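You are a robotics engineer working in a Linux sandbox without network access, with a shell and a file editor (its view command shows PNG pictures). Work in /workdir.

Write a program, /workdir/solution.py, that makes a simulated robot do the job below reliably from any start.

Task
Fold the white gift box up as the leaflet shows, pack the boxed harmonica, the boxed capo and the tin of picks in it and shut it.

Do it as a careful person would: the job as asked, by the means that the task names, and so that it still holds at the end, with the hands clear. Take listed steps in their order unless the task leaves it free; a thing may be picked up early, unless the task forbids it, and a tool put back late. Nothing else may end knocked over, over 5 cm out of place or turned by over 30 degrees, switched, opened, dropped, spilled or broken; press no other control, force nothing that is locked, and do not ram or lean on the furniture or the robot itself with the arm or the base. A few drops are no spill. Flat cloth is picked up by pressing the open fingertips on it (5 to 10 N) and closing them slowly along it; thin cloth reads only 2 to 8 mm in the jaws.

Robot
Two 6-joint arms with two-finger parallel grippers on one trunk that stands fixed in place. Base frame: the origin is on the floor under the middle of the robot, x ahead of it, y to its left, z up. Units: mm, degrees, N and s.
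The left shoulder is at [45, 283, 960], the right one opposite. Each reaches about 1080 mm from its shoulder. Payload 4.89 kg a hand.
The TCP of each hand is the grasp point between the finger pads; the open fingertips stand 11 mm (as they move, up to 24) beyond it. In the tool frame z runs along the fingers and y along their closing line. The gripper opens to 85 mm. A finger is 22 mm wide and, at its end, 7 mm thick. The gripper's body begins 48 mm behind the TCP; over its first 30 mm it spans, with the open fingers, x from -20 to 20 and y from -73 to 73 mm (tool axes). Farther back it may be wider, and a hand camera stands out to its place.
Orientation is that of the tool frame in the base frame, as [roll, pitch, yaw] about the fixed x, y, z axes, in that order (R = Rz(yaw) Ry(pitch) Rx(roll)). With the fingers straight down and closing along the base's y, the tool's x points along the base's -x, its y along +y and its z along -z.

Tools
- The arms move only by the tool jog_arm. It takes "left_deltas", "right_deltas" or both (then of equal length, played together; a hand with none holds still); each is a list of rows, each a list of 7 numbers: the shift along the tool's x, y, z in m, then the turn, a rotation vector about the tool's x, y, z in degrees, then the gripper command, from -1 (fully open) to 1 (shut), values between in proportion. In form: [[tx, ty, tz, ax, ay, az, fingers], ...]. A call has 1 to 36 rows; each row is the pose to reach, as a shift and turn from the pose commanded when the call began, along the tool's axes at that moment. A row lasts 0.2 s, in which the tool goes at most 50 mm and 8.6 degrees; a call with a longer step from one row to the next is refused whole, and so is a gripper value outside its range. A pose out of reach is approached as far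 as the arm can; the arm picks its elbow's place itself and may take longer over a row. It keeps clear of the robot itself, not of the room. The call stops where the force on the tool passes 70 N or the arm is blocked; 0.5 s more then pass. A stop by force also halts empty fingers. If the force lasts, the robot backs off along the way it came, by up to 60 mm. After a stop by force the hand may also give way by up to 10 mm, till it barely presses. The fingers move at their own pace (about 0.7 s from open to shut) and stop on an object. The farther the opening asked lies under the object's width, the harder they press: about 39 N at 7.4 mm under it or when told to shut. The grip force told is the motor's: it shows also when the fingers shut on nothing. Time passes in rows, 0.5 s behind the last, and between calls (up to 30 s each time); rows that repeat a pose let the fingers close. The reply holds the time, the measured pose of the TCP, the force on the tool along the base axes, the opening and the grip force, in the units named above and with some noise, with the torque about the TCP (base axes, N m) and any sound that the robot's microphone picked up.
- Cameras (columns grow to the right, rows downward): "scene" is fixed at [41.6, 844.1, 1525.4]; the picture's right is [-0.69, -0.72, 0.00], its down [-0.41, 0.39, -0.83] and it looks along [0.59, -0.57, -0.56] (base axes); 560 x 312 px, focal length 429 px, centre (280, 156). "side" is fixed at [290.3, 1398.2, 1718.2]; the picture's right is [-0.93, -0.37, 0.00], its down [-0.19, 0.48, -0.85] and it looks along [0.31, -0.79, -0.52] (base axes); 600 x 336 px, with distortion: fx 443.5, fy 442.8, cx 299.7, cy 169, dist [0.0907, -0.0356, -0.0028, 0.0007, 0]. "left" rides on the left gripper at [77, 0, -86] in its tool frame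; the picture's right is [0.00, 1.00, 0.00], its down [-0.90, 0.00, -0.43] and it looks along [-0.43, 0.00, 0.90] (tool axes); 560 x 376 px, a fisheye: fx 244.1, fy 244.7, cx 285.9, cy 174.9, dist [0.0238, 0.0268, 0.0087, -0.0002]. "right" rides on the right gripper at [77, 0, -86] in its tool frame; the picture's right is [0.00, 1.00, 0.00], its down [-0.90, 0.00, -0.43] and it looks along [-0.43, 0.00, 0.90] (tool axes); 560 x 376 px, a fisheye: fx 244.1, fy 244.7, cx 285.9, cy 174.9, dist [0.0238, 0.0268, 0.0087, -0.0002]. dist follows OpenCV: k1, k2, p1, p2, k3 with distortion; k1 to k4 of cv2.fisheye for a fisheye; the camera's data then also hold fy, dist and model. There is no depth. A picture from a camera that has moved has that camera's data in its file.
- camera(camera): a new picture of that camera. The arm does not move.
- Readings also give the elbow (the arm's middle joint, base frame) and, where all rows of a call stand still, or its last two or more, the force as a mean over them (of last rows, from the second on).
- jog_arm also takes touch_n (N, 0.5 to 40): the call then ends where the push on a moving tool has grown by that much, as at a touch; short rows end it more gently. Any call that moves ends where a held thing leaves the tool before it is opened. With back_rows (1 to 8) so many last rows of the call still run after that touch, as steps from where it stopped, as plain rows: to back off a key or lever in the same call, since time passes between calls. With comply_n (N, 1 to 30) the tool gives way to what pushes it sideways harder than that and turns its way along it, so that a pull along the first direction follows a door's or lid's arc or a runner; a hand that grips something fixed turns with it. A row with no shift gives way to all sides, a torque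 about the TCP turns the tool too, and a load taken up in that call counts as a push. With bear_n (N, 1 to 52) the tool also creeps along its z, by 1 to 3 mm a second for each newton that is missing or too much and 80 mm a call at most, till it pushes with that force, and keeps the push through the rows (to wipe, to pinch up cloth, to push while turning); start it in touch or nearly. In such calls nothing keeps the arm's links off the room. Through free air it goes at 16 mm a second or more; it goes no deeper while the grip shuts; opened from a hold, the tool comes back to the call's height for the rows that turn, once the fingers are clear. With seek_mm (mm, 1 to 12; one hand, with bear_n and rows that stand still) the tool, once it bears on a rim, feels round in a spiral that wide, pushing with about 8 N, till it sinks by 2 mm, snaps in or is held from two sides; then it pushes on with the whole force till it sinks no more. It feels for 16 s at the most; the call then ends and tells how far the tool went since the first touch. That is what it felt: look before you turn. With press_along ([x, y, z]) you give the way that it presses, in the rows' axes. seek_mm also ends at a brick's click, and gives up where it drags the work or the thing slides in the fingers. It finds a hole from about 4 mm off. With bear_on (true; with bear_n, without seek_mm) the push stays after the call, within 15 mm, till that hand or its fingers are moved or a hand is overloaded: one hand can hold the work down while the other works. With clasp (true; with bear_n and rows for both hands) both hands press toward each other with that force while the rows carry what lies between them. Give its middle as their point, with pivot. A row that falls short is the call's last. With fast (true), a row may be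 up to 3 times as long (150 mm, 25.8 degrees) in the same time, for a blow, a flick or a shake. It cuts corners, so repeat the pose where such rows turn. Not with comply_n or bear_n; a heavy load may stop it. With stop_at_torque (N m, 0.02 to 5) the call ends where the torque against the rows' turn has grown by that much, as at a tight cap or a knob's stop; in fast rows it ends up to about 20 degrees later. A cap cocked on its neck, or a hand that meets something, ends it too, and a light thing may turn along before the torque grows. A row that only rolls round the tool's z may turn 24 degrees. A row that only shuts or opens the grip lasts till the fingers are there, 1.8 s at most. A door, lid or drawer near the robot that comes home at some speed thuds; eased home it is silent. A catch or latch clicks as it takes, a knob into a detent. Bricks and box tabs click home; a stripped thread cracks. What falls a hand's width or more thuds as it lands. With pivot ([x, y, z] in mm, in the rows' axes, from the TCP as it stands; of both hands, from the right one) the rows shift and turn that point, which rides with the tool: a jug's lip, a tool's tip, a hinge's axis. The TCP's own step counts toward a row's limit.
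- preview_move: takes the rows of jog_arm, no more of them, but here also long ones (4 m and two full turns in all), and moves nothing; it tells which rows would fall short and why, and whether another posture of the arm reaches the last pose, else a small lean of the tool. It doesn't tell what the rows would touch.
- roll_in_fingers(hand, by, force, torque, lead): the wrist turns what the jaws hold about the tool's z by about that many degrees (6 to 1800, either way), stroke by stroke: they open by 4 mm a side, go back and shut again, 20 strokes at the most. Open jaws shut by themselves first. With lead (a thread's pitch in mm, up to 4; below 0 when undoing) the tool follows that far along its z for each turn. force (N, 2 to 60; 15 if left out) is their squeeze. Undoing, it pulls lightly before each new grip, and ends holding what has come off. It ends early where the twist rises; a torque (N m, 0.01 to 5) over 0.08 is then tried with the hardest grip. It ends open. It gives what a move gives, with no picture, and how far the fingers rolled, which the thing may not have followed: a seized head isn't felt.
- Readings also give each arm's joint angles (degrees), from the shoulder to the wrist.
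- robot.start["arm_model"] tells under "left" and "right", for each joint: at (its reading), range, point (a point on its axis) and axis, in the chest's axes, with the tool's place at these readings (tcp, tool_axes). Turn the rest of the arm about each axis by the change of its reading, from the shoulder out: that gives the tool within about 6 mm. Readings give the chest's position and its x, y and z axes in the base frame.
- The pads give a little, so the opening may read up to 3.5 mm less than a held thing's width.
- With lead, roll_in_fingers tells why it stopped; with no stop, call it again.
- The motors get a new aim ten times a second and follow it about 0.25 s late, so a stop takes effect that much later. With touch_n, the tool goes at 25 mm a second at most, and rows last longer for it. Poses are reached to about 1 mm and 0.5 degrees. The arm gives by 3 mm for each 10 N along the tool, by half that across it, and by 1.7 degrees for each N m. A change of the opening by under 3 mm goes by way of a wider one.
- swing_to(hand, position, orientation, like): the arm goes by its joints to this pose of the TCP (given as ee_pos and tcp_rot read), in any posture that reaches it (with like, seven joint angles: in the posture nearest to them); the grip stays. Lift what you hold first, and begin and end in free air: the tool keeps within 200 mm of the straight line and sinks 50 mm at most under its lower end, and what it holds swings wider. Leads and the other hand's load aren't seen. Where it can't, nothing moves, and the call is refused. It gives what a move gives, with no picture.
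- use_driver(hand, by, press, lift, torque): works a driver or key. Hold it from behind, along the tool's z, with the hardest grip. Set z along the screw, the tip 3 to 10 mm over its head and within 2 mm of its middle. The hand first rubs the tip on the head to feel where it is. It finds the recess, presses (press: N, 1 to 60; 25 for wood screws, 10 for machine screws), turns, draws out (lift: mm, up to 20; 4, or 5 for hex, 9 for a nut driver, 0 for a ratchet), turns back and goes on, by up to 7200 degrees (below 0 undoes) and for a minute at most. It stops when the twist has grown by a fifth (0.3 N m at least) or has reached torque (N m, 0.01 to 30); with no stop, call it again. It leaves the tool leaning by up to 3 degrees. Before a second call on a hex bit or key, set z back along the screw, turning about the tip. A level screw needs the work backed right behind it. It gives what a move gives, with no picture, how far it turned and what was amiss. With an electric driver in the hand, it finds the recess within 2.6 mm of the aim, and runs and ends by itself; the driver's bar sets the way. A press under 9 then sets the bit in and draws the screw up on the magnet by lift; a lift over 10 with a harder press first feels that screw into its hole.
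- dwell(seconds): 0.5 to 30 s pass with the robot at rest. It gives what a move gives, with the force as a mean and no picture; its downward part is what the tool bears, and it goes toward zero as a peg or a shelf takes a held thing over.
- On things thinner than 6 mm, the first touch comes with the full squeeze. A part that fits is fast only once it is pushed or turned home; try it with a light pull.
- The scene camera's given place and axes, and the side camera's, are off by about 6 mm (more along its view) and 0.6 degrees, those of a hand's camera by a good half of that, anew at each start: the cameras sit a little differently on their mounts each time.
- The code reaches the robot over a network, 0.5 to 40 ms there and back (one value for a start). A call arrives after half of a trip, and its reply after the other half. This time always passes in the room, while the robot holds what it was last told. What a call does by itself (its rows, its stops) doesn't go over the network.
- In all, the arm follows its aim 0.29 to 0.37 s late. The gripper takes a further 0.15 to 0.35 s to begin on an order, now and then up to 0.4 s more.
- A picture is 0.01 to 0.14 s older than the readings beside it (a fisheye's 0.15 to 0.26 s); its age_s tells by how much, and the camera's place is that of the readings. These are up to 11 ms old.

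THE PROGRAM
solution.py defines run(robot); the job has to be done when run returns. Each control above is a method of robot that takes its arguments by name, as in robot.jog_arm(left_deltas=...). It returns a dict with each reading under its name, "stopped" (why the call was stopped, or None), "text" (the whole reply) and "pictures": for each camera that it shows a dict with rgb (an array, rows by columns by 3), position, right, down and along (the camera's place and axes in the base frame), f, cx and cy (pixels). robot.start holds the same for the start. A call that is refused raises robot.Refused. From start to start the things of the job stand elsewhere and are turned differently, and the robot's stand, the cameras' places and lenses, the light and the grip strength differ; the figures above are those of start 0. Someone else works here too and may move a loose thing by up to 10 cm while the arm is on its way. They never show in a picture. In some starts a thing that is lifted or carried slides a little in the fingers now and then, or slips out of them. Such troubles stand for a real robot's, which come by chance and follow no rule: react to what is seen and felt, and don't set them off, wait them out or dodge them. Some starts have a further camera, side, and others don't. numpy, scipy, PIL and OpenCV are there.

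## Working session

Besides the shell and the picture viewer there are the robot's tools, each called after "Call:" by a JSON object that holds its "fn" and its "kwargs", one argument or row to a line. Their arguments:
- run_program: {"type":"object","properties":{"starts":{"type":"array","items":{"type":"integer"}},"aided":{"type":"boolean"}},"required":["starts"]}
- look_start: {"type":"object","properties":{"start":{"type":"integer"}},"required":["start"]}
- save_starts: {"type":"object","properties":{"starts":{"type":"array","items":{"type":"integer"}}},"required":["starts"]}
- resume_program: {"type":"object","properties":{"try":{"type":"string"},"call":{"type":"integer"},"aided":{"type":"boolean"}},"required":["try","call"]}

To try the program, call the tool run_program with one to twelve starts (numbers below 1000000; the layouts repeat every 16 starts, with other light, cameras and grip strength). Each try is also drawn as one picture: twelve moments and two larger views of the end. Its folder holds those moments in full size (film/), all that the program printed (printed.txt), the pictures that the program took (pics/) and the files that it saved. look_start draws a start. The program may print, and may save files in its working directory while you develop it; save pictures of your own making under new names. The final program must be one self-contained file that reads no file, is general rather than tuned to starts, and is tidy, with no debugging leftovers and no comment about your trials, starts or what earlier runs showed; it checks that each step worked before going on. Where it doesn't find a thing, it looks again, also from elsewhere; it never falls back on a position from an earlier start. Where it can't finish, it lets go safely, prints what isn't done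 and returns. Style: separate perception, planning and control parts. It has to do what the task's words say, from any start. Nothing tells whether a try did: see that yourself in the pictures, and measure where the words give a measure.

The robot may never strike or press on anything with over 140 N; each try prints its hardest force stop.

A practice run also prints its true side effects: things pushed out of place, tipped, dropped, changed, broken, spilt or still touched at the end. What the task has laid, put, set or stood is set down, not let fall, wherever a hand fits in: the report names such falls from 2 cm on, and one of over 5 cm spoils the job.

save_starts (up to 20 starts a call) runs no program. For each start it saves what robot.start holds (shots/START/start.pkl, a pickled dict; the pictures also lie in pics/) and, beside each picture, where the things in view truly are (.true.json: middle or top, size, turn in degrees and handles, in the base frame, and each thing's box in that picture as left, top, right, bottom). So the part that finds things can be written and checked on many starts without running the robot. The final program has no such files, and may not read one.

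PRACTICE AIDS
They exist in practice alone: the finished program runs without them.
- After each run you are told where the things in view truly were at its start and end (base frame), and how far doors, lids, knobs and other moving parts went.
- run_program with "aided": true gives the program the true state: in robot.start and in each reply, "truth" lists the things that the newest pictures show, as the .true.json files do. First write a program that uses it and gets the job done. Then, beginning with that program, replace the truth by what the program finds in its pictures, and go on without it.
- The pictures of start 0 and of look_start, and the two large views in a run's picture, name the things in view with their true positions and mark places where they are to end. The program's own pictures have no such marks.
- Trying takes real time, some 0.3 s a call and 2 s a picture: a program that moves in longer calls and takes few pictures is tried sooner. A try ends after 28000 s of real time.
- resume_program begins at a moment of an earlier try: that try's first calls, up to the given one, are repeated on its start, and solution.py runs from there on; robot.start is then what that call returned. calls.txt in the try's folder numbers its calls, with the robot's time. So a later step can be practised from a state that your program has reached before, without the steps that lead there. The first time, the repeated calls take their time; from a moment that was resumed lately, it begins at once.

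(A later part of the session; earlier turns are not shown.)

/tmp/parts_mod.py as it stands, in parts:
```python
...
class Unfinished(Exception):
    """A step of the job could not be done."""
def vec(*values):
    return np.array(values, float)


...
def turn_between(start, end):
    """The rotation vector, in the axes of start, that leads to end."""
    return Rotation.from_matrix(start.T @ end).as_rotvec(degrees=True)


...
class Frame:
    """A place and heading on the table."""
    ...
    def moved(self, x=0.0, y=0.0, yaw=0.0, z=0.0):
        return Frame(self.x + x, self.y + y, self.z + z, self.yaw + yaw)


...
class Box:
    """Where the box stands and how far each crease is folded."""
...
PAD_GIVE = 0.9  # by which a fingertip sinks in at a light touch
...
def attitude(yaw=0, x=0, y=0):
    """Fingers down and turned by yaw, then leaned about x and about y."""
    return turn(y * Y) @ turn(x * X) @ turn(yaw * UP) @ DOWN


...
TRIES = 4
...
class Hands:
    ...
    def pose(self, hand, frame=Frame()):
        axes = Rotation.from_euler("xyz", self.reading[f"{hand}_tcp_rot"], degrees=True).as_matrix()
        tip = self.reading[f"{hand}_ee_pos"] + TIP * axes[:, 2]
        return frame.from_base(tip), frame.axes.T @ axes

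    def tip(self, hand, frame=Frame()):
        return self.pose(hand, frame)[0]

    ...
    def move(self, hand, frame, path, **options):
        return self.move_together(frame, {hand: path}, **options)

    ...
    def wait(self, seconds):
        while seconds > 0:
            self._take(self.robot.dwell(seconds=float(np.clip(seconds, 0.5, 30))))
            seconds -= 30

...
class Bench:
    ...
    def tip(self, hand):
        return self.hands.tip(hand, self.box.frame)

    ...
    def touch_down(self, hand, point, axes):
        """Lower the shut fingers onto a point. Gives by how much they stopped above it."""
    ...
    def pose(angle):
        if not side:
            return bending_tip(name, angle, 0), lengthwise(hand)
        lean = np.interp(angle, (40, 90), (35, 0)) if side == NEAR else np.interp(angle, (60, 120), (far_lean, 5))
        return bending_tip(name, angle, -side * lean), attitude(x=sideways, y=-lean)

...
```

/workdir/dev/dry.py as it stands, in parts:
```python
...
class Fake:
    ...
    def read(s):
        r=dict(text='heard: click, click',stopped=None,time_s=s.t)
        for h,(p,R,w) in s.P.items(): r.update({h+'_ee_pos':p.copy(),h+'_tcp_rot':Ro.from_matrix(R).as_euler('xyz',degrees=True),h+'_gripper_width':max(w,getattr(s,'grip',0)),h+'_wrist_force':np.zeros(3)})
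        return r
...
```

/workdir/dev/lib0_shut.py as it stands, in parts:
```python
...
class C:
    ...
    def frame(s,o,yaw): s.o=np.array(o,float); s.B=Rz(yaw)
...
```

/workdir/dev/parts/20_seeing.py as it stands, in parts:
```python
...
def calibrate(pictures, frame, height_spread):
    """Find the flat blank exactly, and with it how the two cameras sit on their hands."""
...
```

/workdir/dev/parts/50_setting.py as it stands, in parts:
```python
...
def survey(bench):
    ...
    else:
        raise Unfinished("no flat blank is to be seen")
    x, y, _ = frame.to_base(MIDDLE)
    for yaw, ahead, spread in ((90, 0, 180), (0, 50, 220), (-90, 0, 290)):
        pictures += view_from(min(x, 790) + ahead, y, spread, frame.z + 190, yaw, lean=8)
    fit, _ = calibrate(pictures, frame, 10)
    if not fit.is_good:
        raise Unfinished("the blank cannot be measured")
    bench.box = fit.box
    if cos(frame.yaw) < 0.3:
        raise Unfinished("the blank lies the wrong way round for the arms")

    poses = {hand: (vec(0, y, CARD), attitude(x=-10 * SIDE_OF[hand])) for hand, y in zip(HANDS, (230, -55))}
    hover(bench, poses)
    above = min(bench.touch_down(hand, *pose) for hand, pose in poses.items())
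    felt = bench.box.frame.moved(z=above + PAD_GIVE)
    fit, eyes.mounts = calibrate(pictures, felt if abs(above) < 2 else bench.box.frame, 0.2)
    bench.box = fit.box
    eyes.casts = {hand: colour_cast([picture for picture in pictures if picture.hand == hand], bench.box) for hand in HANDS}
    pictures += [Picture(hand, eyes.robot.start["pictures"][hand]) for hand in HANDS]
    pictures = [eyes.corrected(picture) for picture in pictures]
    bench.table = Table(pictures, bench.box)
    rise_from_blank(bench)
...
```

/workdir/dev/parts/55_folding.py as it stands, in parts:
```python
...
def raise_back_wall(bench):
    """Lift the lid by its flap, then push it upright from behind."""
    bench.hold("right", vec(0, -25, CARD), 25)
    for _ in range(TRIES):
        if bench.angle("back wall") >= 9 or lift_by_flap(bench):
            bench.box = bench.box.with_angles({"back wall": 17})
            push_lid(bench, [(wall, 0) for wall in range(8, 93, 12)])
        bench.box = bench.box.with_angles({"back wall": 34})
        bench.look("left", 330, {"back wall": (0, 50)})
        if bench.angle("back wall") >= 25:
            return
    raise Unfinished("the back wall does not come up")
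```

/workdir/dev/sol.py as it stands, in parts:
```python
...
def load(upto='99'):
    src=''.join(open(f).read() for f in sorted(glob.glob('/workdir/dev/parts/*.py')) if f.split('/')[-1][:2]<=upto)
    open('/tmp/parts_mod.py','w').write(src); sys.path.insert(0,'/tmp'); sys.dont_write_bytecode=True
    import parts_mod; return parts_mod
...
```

```bash
cd /workdir && head -24 runs/052_start20/log.txt | cut -c1-170 | sed -e 's/ stopped in row.*TOUCH/ TOUCH/'; python3 - <<'EOF'
import pickle,glob
for d in sorted(glob.glob('/workdir/runs/052*')+glob.glob('/workdir/runs/048*')):
    s=pickle.load(open(d+'/state1.pkl','rb'))[1]; L=[l for l in open(d+'/log.txt').read().split('RISE')[0].split('\n') if 'TOUCH' in l]
    print(d[-11:],round(s['frame'][2],2),[l.split(']')[0].split()[-1] for l in L],s['mounts']['left'].round(1),s['mounts']['right'].round(1))
EOF
```

```text
== 0 finding the things
  #1 2.3 l [ 760.4  259.7 1090.2] F[ 0.9 -0.3  0.8] w85 | r [ 760.4 -260.6 1089.1] F[-0.5 -0.5 -0.3] w85
  #4 6.1 l [790.   88.2 930. ] F[ 0.  -0.3  0.2] w85 | r [ 790.5 -272.1  930.4] F[ 0.3  0.1 -1.2] w85
  #7 9.2 l [839.7 128.4 930.3] F[0.7 0.3 0.3] w85 | r [ 839.2 -311.9  929.6] F[-0.9  0.1  0.3] w85
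  #10 12.3 l [790.6 198.  930.1] F[0.  0.7 0.5] w85 | r [ 789.9 -382.4  930.3] F[-0.2  1.  -0.1] w85
  #13 16.9 l [  0.2 229.1  22.8] F[ 0.1 -0.1  0.8] w0 | r [  0.4 -54.6  21. ] F[0.4 0.6 0.2] w0
  #14 18.8 l [  0.1 229.4   6.6] F[-0.7 -0.8  1.3] w0 TOUCH
  #15 19.9 l [  0.1 229.4   6.6] F[ 0.3 -0.9  1. ] w0 TOUCH
  #16 21.7 r [  0.5 -54.7   6.8] F[ 0.5 -0.1  0.8] w0 TOUCH
  #17 22.8 r [  0.5 -54.7   6.7] F[-0.5 -0.4  1.4] w0 TOUCH
  #18 27.0 l [  0.3 204.1 179.9] F[-0.5 -0.8 -0.2] w85 | r [ -0.4 -55.8 180.3] F[ 0.3 -0.3  0.5] w85
RISE #20 (800.7 -156.5 -6.6) err(-0.3 -0.5 0.4) 488/0.94 
== 1 placing the blank
  #21 31.6 r [   1.1 -208.4   22. ] F[-0.7  0.2  0.4] w0
  #22 33.0 r [  -0.3 -208.4    3.1] F[-4.4  0.5 11.5] w0
  #23 36.3 l [  0.6 204.7 180.6] F[ 0.4 -0.2  0.6] w85 | r [ -0.7 -55.7 179.4] F[ 0.  -0.2  1.3] w85
RISE #25 (800.7 -156.7 -6.7) err(-0.3 -0.7 0.3) 487/0.93 
  #26 40.0 r [   0.8 -209.    21.7] F[-0.6  0.5 -0.1] w0
  #27 41.4 r [   0.3 -208.2    3.1] F[-3.4 -0.2 11.2] w0
  #28 44.7 l [  0.2 204.5 180.3] F[-0.6  0.5  0.7] w85 | r [ -0.4 -55.6 180. ] F[0.3 0.5 0.7] w86
RISE #30 (800.3 -156.0 -6.8) err(-0.7 -0.0 0.2) 482/0.92 
  #31 48.4 r [   0.3 -207.5   22.3] F[-0.2 -0.6  0.3] w0
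  #32 49.9 r [  -0.  -208.4    3.1] F[-3.3 -0.9 11.5] w0
  #33 53.1 l [  0.2 204.1 179.9] F[ 0.7 -0.   0.4] w85 | r [  0.1 -56.2 180.6] F[-0.8  0.8 -0.6] w85
048_start10 740.19 ['4.2', '4.'] [ 2.6 -2.2  4.6  0.3 -0.1 -0.2] [ -3.1  -5.  -11.2  -0.   -0.1  -0. ]
048_start11 741.65 ['1.9', '1.8'] [ 1.7 -3.4 -1.3 -0.1 -0.  -0. ] [-1.3  1.5 -1.9 -0.1  0.2  0.2]
048_start12 740.41 ['3.4', '3.5'] [ 6.1  3.1  2.9 -0.1  0.3  0.2] [ 0.7 -4.8  0.8 -0.3 -0.2  0.4]
048_start13 740.4 ['4.6', '4.5'] [ 0.6 -0.5  0.6 -0.1  0.2  0. ] [ 2.5 -1.7  0.3 -0.3  0.2 -0. ]
048_start14 740.22 ['4.', '4.2'] [-1.1 -0.6 -6.3 -0.2 -0.1  0.6] [-0.6  0.1  4.  -0.3  0.3  0.1]
/048_start2 740.06 ['2.5', '2.7'] [-3.3 -2.6 -0.5 -0.3 -0.  -0.4] [ 0.3  1.9  4.9 -0.1  0.4 -0.4]
/048_start3 740.32 ['4.4', '4.5'] [ 3.2  2.   0.  -0.2  0.5 -0.1] [-2.4 -2.  -3.7 -0.5  0.2  0.1]
/048_start4 740.19 ['5.4', '5.3', '5.'] [-3.1 -4.6 -3.6 -0.1 -0.1 -0.3] [ 4.4 -2.  -7.7 -0.1  0.6  0.4]
/048_start6 740.19 ['4.6', '4.7'] [ 1.7  1.2  4.5 -0.2 -0.1 -0.1] [ 0.3 -1.7  3.4 -0.4 -0.1  0. ]
/048_start7 740.19 ['4.4', '4.8'] [ 0.2 -1.4 -0.5 -0.2  0.2 -0. ] [-2.3 -2.5  1.6 -0.2  0.2 -0. ]
/048_start8 742.86 ['0.6', '0.7'] [ 1.8 -0.2  0.  -0.4 -0.1 -0.1] [-6.8 -1.8  2.8  0.2  0.2  0. ]
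/048_start9 740.11 ['4.1', '4.3'] [ 3.4 -1.3 -3.5  0.3 -0.3 -0.1] [-1.2  1.6 -6.1 -0.2  0.3  0.1]
052_start16 740.3 ['5.5', '5.4', '5.6', '5.5'] [-2.7  2.1 -2.9 -0.2 -0.1 -0.3] [ 0.3 -0.4  0.5  0.4  0.5  0.2]
052_start17 740.08 ['5.5', '5.5', '5.8', '5.8'] [-0.1  1.6  2.  -0.2 -0.1 -0.1] [-1.8 -5.4 -3.6  0.1  0.3 -0.3]
052_start18 740.29 ['4.2', '4.1'] [ 0.1 -0.2  9.   0.1 -0.2 -0.3] [-0.5  0.8  2.4 -0.3  0.1 -0. ]
052_start19 740.4 ['4.2', '4.2'] [ 1.8 -2.1  3.9  0.  -0.5  0.1] [ 3.4 -0.3 -0.   0.1  0.4 -0.2]
052_start20 736.76 ['6.6', '6.6', '6.8', '6.7'] [ 2.  -1.2  7.  -0.1  0.2  0.2] [ 1.1 -0.9 -6.4 -0.1  0.3  0.5]
052_start21 740.2 ['4.3', '4.1'] [ 0.8 -3.2  4.2 -0.  -0.1 -0.2] [ 0.6 -3.8 -1.2 -0.2  0.2  0.3]
052_start22 743.27 ['0.2', '0.2'] [ 0.1 -0.9  5.2 -0.2 -0.2 -0.5] [-1.7  4.9  2.2 -0.2  0.  -0.1]
052_start23 740.3 ['3.6', '3.7'] [ 1.7  5.9  6.1  0.  -0.4 -0.2] [ 1.4 -0.8  9.6 -0.1  0.2 -0. ]
052_start24 740.24 ['2.5', '2.6'] [ 2.3  0.5  5.4  0.  -0.3  0.3] [-0.6 -0.9  0.6 -0.2  0.2 -0. ]
052_start25 742.71 ['0.9', '0.6'] [ 2.2 -0.3  4.2 -0.5  0.3  0.2] [-1.7  5.8 -1.8  0.   0.1  0.5]
052_start26 740.28 ['5.1', '5.2'] [-2.3  3.1  0.6  0.1 -0.1  0. ] [ 2.1 -3.7 -4.  -0.6  0.1  0.1]
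052_start31 740.14 ['3.', '2.9'] [ 2.3  1.8  3.8 -0.3 -0.  -0.2] [-0.3  2.5  2.7 -0.3  0.4 -0.1]
```

```bash
cd /workdir && python3 - <<'EOF'
p='dev/parts/50_setting.py'; s=open(p).read()
old=s[s.index('    above = min(bench.touch_down(hand, *pose)'):s.index('    bench.box = fit.box\n    eyes.casts')]
new='''    for _ in range(TRIES):
        above = min(bench.touch_down(hand, *pose) for hand, pose in poses.items())
        bench.box = Box(bench.box.frame.moved(z=above + PAD_GIVE))
        if above > -4.5:
            break
    else:
        raise Unfinished("the blank cannot be felt")
    fit, eyes.mounts = calibrate(pictures, bench.box.frame, 0.2)
'''
s=s.replace(old,new); open(p,'w').write(s)
EOF
for s in 17 16; do echo "## $s"; awk '/== 9/,0' runs/052_start$s/log.txt | cut -c1-200 | sed -e 's/ stopped in row.*TOUCH/ TOUCH/' -e 's/fbe=.*ld=/ld=/'; done
```

```text
## 17
== 9 shutting the lid
  #264 632.5 r [ -0.5 -83.3  73.4] F[ 0.7 -0.1  0.5] w0
  #265 634.2 r [ -0.5 -83.4  58.4] F[ 0.1 -0.1  0.2] w0 TOUCH
  #266 635.2 r [ -0.5 -83.5  58.3] F[ 0.3 -0.6  0.8] w0 TOUCH
  #267 639.2 r [  0.7 -84.9  56.8] F[-2.4 -1.9 14.2] w0
  #268 645.5 l [ -1.8 340.   91.9] F[-0.4  0.1 -0.5] w0
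  #269 651.6 l [ -1.8  -6.9 139.5] F[0.3 0.3 0.8] w0
  #271 685.9 l [ -0.3 341.2  91.8] F[-0.   0.4  1.1] w0
  #272 690.7 l [ -1.1 223.9  86.9] F[-0.3  0.2  0.3] w80
  #273 693.7 l [-0.9 50.8 56.9] F[-0.3  2.6  0.4] w81
  #274 694.9 r [ -0.4 -83.6  92.5] F[-0.3  0.8 -0.3] w0
  #275 700.4 r [   0.1 -135.5   99.5] F[-0.   0.5  0.5] w0
  #276 701.8 l [-1.  48.  51.6] F[0.1 1.3 0.9] w80
  #277 704.4 r [  1.3 -74.1  91.9] F[-0.3 -6.8  2.7] w0
  #278 705.8 l [-0.2 49.6 47.7] F[-0.1  6.3 -0.3] w81 | r [  1.7 -77.1  81.8] F[-0.2 -7.5 10.1] w0
  #279 707.3 l [ 0.1 48.9 44.9] F[ 1.2  7.9 -1.3] w82 | r [  2.  -81.   74.7] F[ -0.3 -11.8  16.6] w0
  #280 709.3 l [ 0.  48.6 45.3] F[-1.6  9.   2.4] w82 | r [  2.4 -81.9  72.3] F[ -1.1 -13.3  18.8] w0
  #281 711.4 l [ 0.6 49.2 44.2] F[-2.3 11.2  7.4] w83 | r [  2.1 -83.3  66.3] F[  0.5 -14.3  12.8] w0
  #282 712.8 l [ 0.7 47.2 42.4] F[-0.7  7.4  6.7] w82 | r [  0.7 -85.7  63. ] F[ 0.8 -7.6  1.4] w0
  #283 714.0 l [ 0.2 44.4 39.9] F[-0.5  1.7  4.3] w80 | r [  0.7 -95.7  63.2] F[-0.7 -0.4  0.3] w0 stopped in row 4 (left hand): the held thing left the tool
  #284 714.8 l [ 0.1 44.9 39. ] F[ 0.5 -0.4  5. ] w80 | r [ -0.1 -95.9  63.2] F[ 0.6  0.4 -0.2] w0
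  #285 716.6 r [   0.8 -124.8  110.6] F[-0.2 -0.3  0.1] w0
  #286 718.3 r [  0.4 -59.3  86.6] F[ 0.5  0.1 -0.6] w0
  #287 720.1 r [  0.2 -60.8  69.8] F[-0.4 -0.2  0.6] w0 TOUCH
  #288 721.1 r [  0.1 -60.6  69.9] F[ 0.2 -0.3  1.4] w0 TOUCH
  #289 722.8 r [   0.2 -139.1  130.9] F[-0.2 -0.1  0.2] w0
  #290 725.3 l [ -1.2 256.6 168.4] F[-0.7  0.6  0.6] w79
  #291 729.6 l [ -0.9 241.1 199.3] F[ 0.2  0.2 -0.2] w85
  #292 735.5 r [ -0.  -88.7 160. ] F[-0.   0.3 -0. ] w85
LOOK #294 (827.8 -73.2 -0.5) err(-0.2 1.8 -0.5) 131/0.25 89/0.18 103/0.24 bw=89/? f=88/54 fbe=85/? ffe=90/90 fs=89/89 fw=97/94 iw=100/97 l=92/52 nbe=85/? nfe=90/90 ns=89/89 nw=96/92 wt=79/82
  #295 738.9 r [ -0.  -88.7 160. ] F[-0.1 -0.2 -0.3] w85
LOOK #297 (827.9 -73.7 -0.4) err(-0.1 1.3 -0.4) 279/0.62 bw=47/? f=65/54 fbe=83/? ffe=90/90 fs=89/89 fw=97/94 iw=100/97 l=57/52 nbe=83/? nfe=90/90 ns=89/89 nw=95/92 wt=79/82
  #298 741.7 r [ -0.2 -83.7  73.1] F[ 0.7 -0.2  0.3] w0
  #299 743.5 r [ -0.  -83.8  58. ] F[0.2 0.1 0.6] w0 TOUCH
  #300 744.5 r [ -0.  -83.8  58. ] F[-0.7 -0.7  1.1] w0 TOUCH
  #301 748.6 r [  0.6 -84.8  56.2] F[ 0.4 -2.  13.9] w0
  #302 753.0 l [ -1.2 225.4  88.4] F[ 0.5 -0.5 -1. ] w80
  #303 756.0 l [-1.  51.8 59.8] F[ 0.7  1.3 -0.8] w81
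  #304 757.2 r [ -0.4 -82.6  92.6] F[-0.1  0.2  0.2] w0
  #305 762.7 r [   0.  -136.1  100.3] F[ 0.2  0.3 -0.4] w0
  #306 764.1 l [ 0.  49.3 53.7] F[0.2 0.6 0.5] w81
  #307 766.7 r [  0.8 -73.4  92.4] F[-0.5 -4.2  1.6] w0
  #308 768.1 l [-0.3 49.4 50.1] F[-0.5  4.1 -0.5] w81 | r [  0.5 -76.6  79.1] F[ 0.5 -4.7  1.4] w0
  #309 769.6 l [-0.2 48.7 47.5] F[ 0.4  4.5 -0.2] w81 | r [  0.5 -78.4  68. ] F[ 0.1 -4.8  0.9] w0
  #310 771.0 l [ 0.1 48.1 45. ] F[ 0.1  3.6 -0.6] w81 | r [  0.5 -78.9  63.8] F[ 0.5 -4.1  1.2] w0
  #311 772.4 l [-0.4 47.7 42.1] F[ 0.3  5.3 -0.8] w81 | r [  0.4 -79.1  63.8] F[-0.2 -4.5  1.3] w0
  #312 773.8 l [-0.3 46.1 41.9] F[0.1 1.3 1.8] w81 | r [  0.1 -83.8  63.7] F[ 0.2 -0.2 -0.3] w0
  #313 775.3 l [-1.  46.  38.9] F[-0.1  0.3  1. ] w80 | r [ -0.2 -97.6  63.3] F[ 0.2  0.1 -0. ] w0
  #314 777.1 r [   0.1 -126.7  110.3] F[-0.4  0.   0.2] w0
  #315 778.7 r [  0.9 -60.4  85.4] F[-0.5  0.4 -0.2] w0
  #316 781.4 r [  0.2 -60.9  54.1] F[-0.1 -0.   0.4] w0 TOUCH
  #317 783.0 r [   0.2 -140.1  130.5] F[ 0.  -0.5  0.7] w0
  #318 785.6 l [ -3.2 255.3 169.1] F[0.1 1.  0. ] w80
  #319 789.2 l [ -2.3 240.3 200.3] F[ 0.1  0.4 -0. ] w85
  #320 795.0 r [  0.1 -89.9 159.9] F[ 0.2 -0.1 -0.2] w85
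LOOK #322 (827.9 -74.7 -0.3) err(-0.1 1.3 -0.3) 425/0.82 bw=90/? f=88/85 fbe=83/? ffe=90/90 fs=89/90 fw=97/94 iw=100/97 l=93/94 nbe=83/? nfe=90/90 ns=89/90 nw=95/92 wt=79/82
  #323 797.1 l [-112.4  334.4  279.3] F[-0.2  0.4  0.1] w85
  #324 799.1 r [-107.5 -185.2  279.9] F[0.4 0.1 1. ] w85
## 16
== 9 shutting the lid
  #265 669.3 r [ -1.  -83.4  71.5] F[-0.3 -0.3 -0.3] w0
  #266 671.1 r [ -0.3 -84.1  57.4] F[ 0.  -0.9 -0.7] w0 TOUCH
  #267 672.1 r [ -0.4 -84.2  57.3] F[-0.4 -1.   0.3] w0 TOUCH
  #268 676.2 r [  0.8 -84.6  56.1] F[-2.5 -1.9 14.1] w0
  #269 682.5 l [ -2.2 341.7  94. ] F[-0.   0.5  0.1] w0
  #270 687.8 l [ -0.6  -5.2 140.6] F[0.1 0.6 0.5] w0
  #272 721.9 l [ -0.7 344.8  92.2] F[-0.2 -0.1 -0.8] w0
  #273 726.8 l [ -0.3 227.6  87.5] F[ 0.9 -0.2 -0.6] w80
  #274 729.9 l [-0.4 52.  59.1] F[1.  1.6 0.5] w80
  #275 731.2 r [  0.6 -84.2  93.4] F[-0.9  0.4  0.4] w0
  #276 736.7 r [   0.6 -135.6   99.7] F[-0.9  0.1  0.2] w0
  #277 738.2 l [ 0.  49.6 53.4] F[0.2 0.7 1.1] w80
  #278 740.9 r [  1.2 -72.9  91.1] F[-0.1 -4.   2.1] w0
  #279 742.4 l [-0.3 49.7 49.3] F[-0.2  3.6 -0. ] w81 | r [  1.6 -75.1  77.9] F[ 0.  -3.8  1.2] w0
  #280 743.8 l [-0.1 49.9 46.7] F[0.1 3.2 0.1] w81 | r [  1.8 -76.5  66.6] F[-0.2 -3.8  1. ] w0
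  #281 745.3 l [ 0.2 49.1 43.8] F[-0.3  3.5  0.6] w81 | r [  1.4 -77.3  64.2] F[ 0.1 -3.1  3.9] w0
  #282 746.8 l [ 0.3 48.1 42.2] F[-0.2  5.1  1.5] w82 | r [  1.4 -77.8  63.8] F[ 0.4 -4.7  3.5] w0
  #283 748.2 l [-0.2 47.1 41.5] F[1.2 2.4 2.5] w81 | r [  1.1 -81.5  62.6] F[-0.3 -1.6 -0.2] w0
  #284 749.3 l [-0.8 45.5 38.4] F[0.8 2.4 2.1] w80 | r [  0.  -91.3  62.5] F[-1.  -0.5 -0.9] w0 stopped in row 3 (left hand): the held thing left the tool
  #285 750.1 l [-0.2 47.  38.1] F[ 0.3 -0.2  1.9] w80 | r [  0.1 -96.9  63.3] F[ 0.2  0.2 -0.9] w0
  #286 752.0 r [   0.6 -126.   110.4] F[-0.2 -0.2  0.4] w0
  #287 753.7 r [  0.9 -59.8  83. ] F[-0.2  0.6  0.1] w0
  #288 756.5 r [ -0.3 -60.1  53.8] F[ 0.7 -0.4  0.7] w0 TOUCH
  #289 758.1 r [   2.5 -139.4  130.1] F[ 0.1 -0.2  0.5] w0
  #290 760.6 l [ -0.5 259.  166.5] F[ 0.1  0.4 -0.2] w80
  #291 764.1 l [ -0.5 241.5 199.7] F[ 0.2  0.2 -0.1] w85
  #292 769.9 r [  1.2 -90.  159.9] F[-0.  -0.3  0.1] w85
LOOK #294 (777.3 -77.7 -1.4) err(0.3 0.3 -0.4) 442/0.77 bw=91/? f=88/87 fbe=86/? ffe=90/90 fs=89/90 fw=98/94 iw=100/100 l=92/93 nbe=85/? nfe=90/90 ns=89/90 nw=95/93 wt=79/79
  #295 772.0 l [-66.9 338.3 279.9] F[ 0.2  0.4 -0.3] w85
  #296 773.9 r [ -51.7 -185.2  278.9] F[0.3 0.3 0.3] w85
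```

```bash
cd /workdir && cat > dev/x1.py <<'EOF'
def _x(bench):
    H=bench.hands; H._trust_free_hands=lambda:None; rng=np.random.default_rng(1); out=[]
    for i in range(36):
        rest=(0,1,3)[i%3]; goal=vec(700,250,950)+rng.uniform(-1,1,3)*(80,100,60); ax=attitude(rng.uniform(-90,0),rng.uniform(-30,30))
        H.move('left',Frame(),[(goal,ax)],rest=rest); a=H.tip('left')-goal; t=turn_between(ax,H.pose('left')[1])
        H.wait(1); b=H.tip('left')-goal; out.append((rest,*a,*b,*t))
    out=np.array(out)
    for r in (0,1,3):
        o=out[out[:,0]==r]; print(r,'at reply',o[:,1:4].mean(0).round(2),o[:,1:4].std(0).round(2),'settled',o[:,4:7].mean(0).round(2),o[:,4:7].std(0).round(2),'change',np.abs(o[:,1:4]-o[:,4:7]).max().round(2),'turn',o[:,7:].std(0).round(2))
    print(out[:,4:7].round(1).T)
    raise Unfinished('x')
STEPS=[('x',_x)]*10; _TO=_FROM=0
EOF
X=x1.py dev/b 0
```

```text
(no output)
```

Call:
{"fn": "run_program", "kwargs": {
  "starts": [17],
  "aided": true
}}

```text
start 17: the program ran to its end; ended at 127 s after 72 calls; force stops 0; side effects: none; picture: runs/053_start17/film.png
truly, at the start (base frame, mm): white gift box middle [846.0, -147.0, 741.0], turned 13.0 degrees; boxed harmonica middle [789.0, 303.0, 750.0], turned 168.0 degrees; white gift box inside top [846.0, -146.0, 743.0], turned 13.0 degrees; boxed capo middle [898.0, -417.0, 749.0], turned -103.0 degrees; tin of picks middle [912.0, 454.0, 748.0], turned -70.0 degrees; white gift box left front ear middle [766.0, -282.0, 741.0], turned to -0.0 degrees (shut 90.0, open 0.0); white gift box left side middle [741.0, -172.0, 741.0], turned to -0.0 degrees (shut 90.0, open 0.0); white gift box left back ear middle [715.0, -62.0, 741.0], turned to 0.0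 degrees (shut 90.0, open 0.0); white gift box front wall middle [872.0, -258.0, 741.0], turned to -0.0 degrees (shut 90.0, open 0.0); white gift box wall top middle [879.0, -287.0, 741.0], turned to -0.0 degrees (shut 90.0, open 0.0); white gift box inner wall middle [885.0, -316.0, 741.0], turned to -0.0 degrees (shut 90.0, open 0.0); white gift box left lid wing middle [700.0, 49.0, 741.0], turned to 0.0 degrees (shut 90.0, open 0.0); white gift box lid flap middle [772.0, 169.0, 741.0], turned to -0.0 degrees (shut 90.0, open 0.0); white gift box back wall middle [820.0, -37.0, 741.0], turned to -0.0 degrees (shut 90.0, open 0.0)
truly, at the end (base frame, mm): white gift box middle [846.0, -147.0, 741.0], turned 13.0 degrees; boxed harmonica middle [789.0, 303.0, 750.0], turned 168.0 degrees; white gift box inside top [846.0, -146.0, 743.0], turned 13.0 degrees; boxed capo middle [898.0, -417.0, 749.0], turned -103.0 degrees; tin of picks middle [912.0, 454.0, 748.0], turned -70.0 degrees; white gift box lid flap middle [772.0, 169.0, 741.0], turned to -0.0 degrees (shut 90.0, open 0.0); white gift box left lid wing middle [700.0, 49.0, 741.0], turned to 0.0 degrees (shut 90.0, open 0.0); white gift box lid middle [796.0, 68.0, 741.0], turned to -0.0 degrees (shut 90.0, open 0.0); white gift box right lid wing middle [890.0, 93.0, 741.0], turned to 0.0 degrees (shut 90.0, open 0.0); white gift box left back ear middle [715.0, -62.0, 741.0], turned to 0.0 degrees (shut 90.0, open 0.0); white gift box back wall middle [820.0, -37.0, 741.0], turned to -0.0 degrees (shut 90.0, open 0.0); white gift box left front ear middle [766.0, -282.0, 741.0], turned to -0.0 degrees (shut 90.0, open 0.0); white gift box left side middle [741.0, -172.0, 741.0], turned to -0.0 degrees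 (shut 90.0, open 0.0); white gift box right back ear middle [926.0, -13.0, 741.0], turned to 0.0 degrees (shut 90.0, open 0.0); white gift box front wall middle [872.0, -258.0, 741.0], turned to -0.0 degrees (shut 90.0, open 0.0); white gift box wall top middle [879.0, -287.0, 741.0], turned to -0.0 degrees (shut 90.0, open 0.0)
truly, parts that move: white gift box left front ear turns from 90 (shut) to 0 (open) degrees: -0 at the start, -0 to -0 on the way, -0 at the end; white gift box left side turns from 90 (shut) to 0 (open) degrees: -0 at the start, -0 to -0 on the way, -0 at the end; white gift box left back ear turns from 90 (shut) to 0 (open) degrees: 0 at the start, 0 to 0 on the way, 0 at the end; white gift box front wall turns from 90 (shut) to 0 (open) degrees: -0 at the start, -0 to -0 on the way, -0 at the end; white gift box wall top turns from 90 (shut) to 0 (open) degrees: -0 at the start, -0 to -0 on the way, -0 at the end; white gift box inner wall turns from 90 (shut) to 0 (open) degrees: -0 at the start, -0 to -0 on the way, -0 at the end; white gift box left lid wing turns from 90 (shut) to 0 (open) degrees: 0 at the start, 0 to 0 on the way, 0 at the end; white gift box lid flap turns from 90 (shut) to 0 (open) degrees: -0 at the start, -0 to -0 on the way, -0 at the end
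0 at reply [ 0.22  0.24 -0.29] [0.33 0.38 0.58] settled [ 0.25  0.24 -0.33] [0.35 0.28 0.43] change 0.66 turn [0.13 0.13 0.14]
1 at reply [ 0.36  0.15 -0.01] [0.47 0.42 0.29] settled [ 0.38  0.18 -0.02] [0.47 0.39 0.24] change 0.3 turn [0.15 0.1  0.1 ]
3 at reply [ 0.34 -0.1  -0.11] [0.46 0.38 0.5 ] settled [ 0.34 -0.1  -0.12] [0.47 0.4  0.48] change 0.1 turn [0.09 0.11 0.11]
[[ 0.8  1.1 -0.1 -0.4 -0.1 -0.1  0.1  0.3  0.5 -0.2  0.5  1.2  0.4  0.3
  -0.7  0.1  0.7  0.6 -0.2  0.7  0.2  0.7  0.4  0.4  0.1 -0.5  0.5  0.7
  -0.3  0.8  0.5  0.3  0.1  0.4  1.   0.7]
 [ 0.1  0.3 -0.5 -0.1 -0.4  0.1  0.1  0.1 -0.2  0.5  0.1  0.3 -0.1 -0.1
  -0.1  0.4  0.6  0.1  0.7  0.5 -0.4  0.4  0.4 -0.8  0.3  0.1 -0.   0.5
   0.2  0.8  0.4 -0.6 -0.1 -0.3  0.9 -0.4]
 [-0.6  0.2  0.7 -0.1 -0.2 -0.5 -0.3  0.3 -0.1 -1.1  0.4 -0.4 -0.3  0.
  -0.1 -0.3 -0.2 -0.8 -1.   0.1 -0.2  0.4  0.2 -0.6 -0.  -0.3  0.5  0.3
  -0.4  0.4 -0.5 -0.1 -0.6 -0.3 -0.1  0.3]]
FAILED after | Unfinished('x')
```

```bash
cd /workdir && wc -l dev/parts/*.py && cat dev/parts/40_hands.py
```

```text
   83 dev/parts/00_head.py
  122 dev/parts/10_shapes.py
  424 dev/parts/20_seeing.py
   17 dev/parts/25_eyes.py
  229 dev/parts/30_planning.py
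  108 dev/parts/40_hands.py
  103 dev/parts/45_bench.py
  118 dev/parts/50_setting.py
  242 dev/parts/55_folding.py
  129 dev/parts/60_packing.py
  103 dev/parts/70_shutting.py
 1678 total
# ---------------------------------------------------------------------------- control

TRIES = 4
ROW_TIME = 0.2
ROWS_PER_CALL = 36
ROW_TURN = 8.3


class Hands:
    """Leads the fingertips along paths and reads what they feel.

    A path is a list of (tip, axes) or (tip, axes, opening) in some frame. The tip is where the
    fingers end when they are shut.
    """

    def __init__(self, robot):
        self.robot = robot
        self.reading = robot.start
        self.aim = {hand: self.pose(hand) for hand in HANDS}
        self.opening = {hand: min(self.width(hand), FULL_OPENING) for hand in HANDS}
        self.clicks = 0

    def pose(self, hand, frame=Frame()):
        axes = Rotation.from_euler("xyz", self.reading[f"{hand}_tcp_rot"], degrees=True).as_matrix()
        tip = self.reading[f"{hand}_ee_pos"] + TIP * axes[:, 2]
        return frame.from_base(tip), frame.axes.T @ axes

    def tip(self, hand, frame=Frame()):
        return self.pose(hand, frame)[0]

    def force(self, hand, frame=Frame()):
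        force = self.reading.get(f"{hand}_mean force", self.reading[f"{hand}_wrist_force"])
        return np.asarray(force) @ frame.axes

    def width(self, hand):
        return self.reading[f"{hand}_gripper_width"]

    def move(self, hand, frame, path, **options):
        return self.move_together(frame, {hand: path}, **options)

    def move_together(self, frame, paths, speed=200, rest=0, carrying=False, **feel):
        """Play the paths side by side, then rest for some rows. True unless a touch or a lost load ended them."""
        steps = self._steps(frame, paths, speed * ROW_TIME)
        steps += steps[-1:] * rest
        while steps:
            part = steps[:ROWS_PER_CALL]
            rows = {f"{hand}_deltas": [self._row(hand, *step[hand]) for step in part] for hand in paths}
            self._take(self.robot.jog_arm(**rows, **feel))
            stopped = self.reading["stopped"]
            for hand in paths:
                tip, axes, self.opening[hand] = part[-1][hand]
                self.aim[hand] = self.pose(hand) if stopped or "bear_n" in feel else (tip, axes)
            self._trust_free_hands()
            if not stopped:
                steps = steps[ROWS_PER_CALL:]
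            elif "left the tool" in stopped and not carrying:  # only card that slid off the fingers
                played = re.search(r"in row (\d+)", self.reading["text"])
                steps = steps[int(played[1]) if played else len(part):] or steps[-1:]
                steps = self._steps(Frame(), {hand: [step[hand] for step in steps] for hand in paths}, 1.1 * speed * ROW_TIME)
            else:
                return False
        return True

    def stay(self, hand, rows=3, opening=None, **feel):
        """Keep the pose, to feel the mean force or to work the fingers."""
        opening = self.opening[hand] if opening is None else opening
        return self.move(hand, Frame(), [(*self.aim[hand], opening)], rest=rows - 1, **feel)

    def wait(self, seconds):
        while seconds > 0:
            self._take(self.robot.dwell(seconds=float(np.clip(seconds, 0.5, 30))))
            seconds -= 30

    def _take(self, reading):
        self.reading = reading
        self.clicks += sum(line.count("click") for line in reading["text"].splitlines() if line.startswith("heard"))

    def _trust_free_hands(self):
        """A hand that nothing pushes is where it was told to be, whatever the bookkeeping says."""
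        for hand in HANDS:
            if np.linalg.norm(self.force(hand)) < 2.5 and np.linalg.norm(self.tip(hand) - self.aim[hand][0]) > 3.5:
                self.aim[hand] = self.pose(hand)

    def _steps(self, frame, paths, stride):
        now = {hand: (*self.aim[hand], self.opening[hand]) for hand in paths}
        steps = []
        for index in range(max(map(len, paths.values()))):
            goal = {}
            for hand, path in paths.items():
                tip, axes, *opening = path[min(index, len(path) - 1)]
                goal[hand] = (frame.to_base(tip), frame.axes @ axes, opening[0] if opening else now[hand][2])
            shift = {hand: goal[hand][0] - now[hand][0] for hand in paths}
            twist = {hand: turn_between(now[hand][1], goal[hand][1]) for hand in paths}
            count = 1 + int(max(max(np.linalg.norm(shift[hand]) / stride, np.linalg.norm(twist[hand]) / ROW_TURN)
                                for hand in paths))
            for share in np.arange(1, count + 1) / count:
                steps.append({hand: (now[hand][0] + share * shift[hand], now[hand][1] @ turn(share * twist[hand]),
                                     goal[hand][2]) for hand in paths})
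            now = goal
        return steps

    def _row(self, hand, tip, axes, opening):
        tip0, axes0 = self.aim[hand]
        shift = (tip - TIP * axes[:, 2] - tip0 + TIP * axes0[:, 2]) @ axes0
        fingers = np.clip(1 - 2 * opening / FULL_OPENING, -1, 1)
        return [float(value) for value in (*shift / 1000, *turn_between(axes0, axes), fingers)]
```

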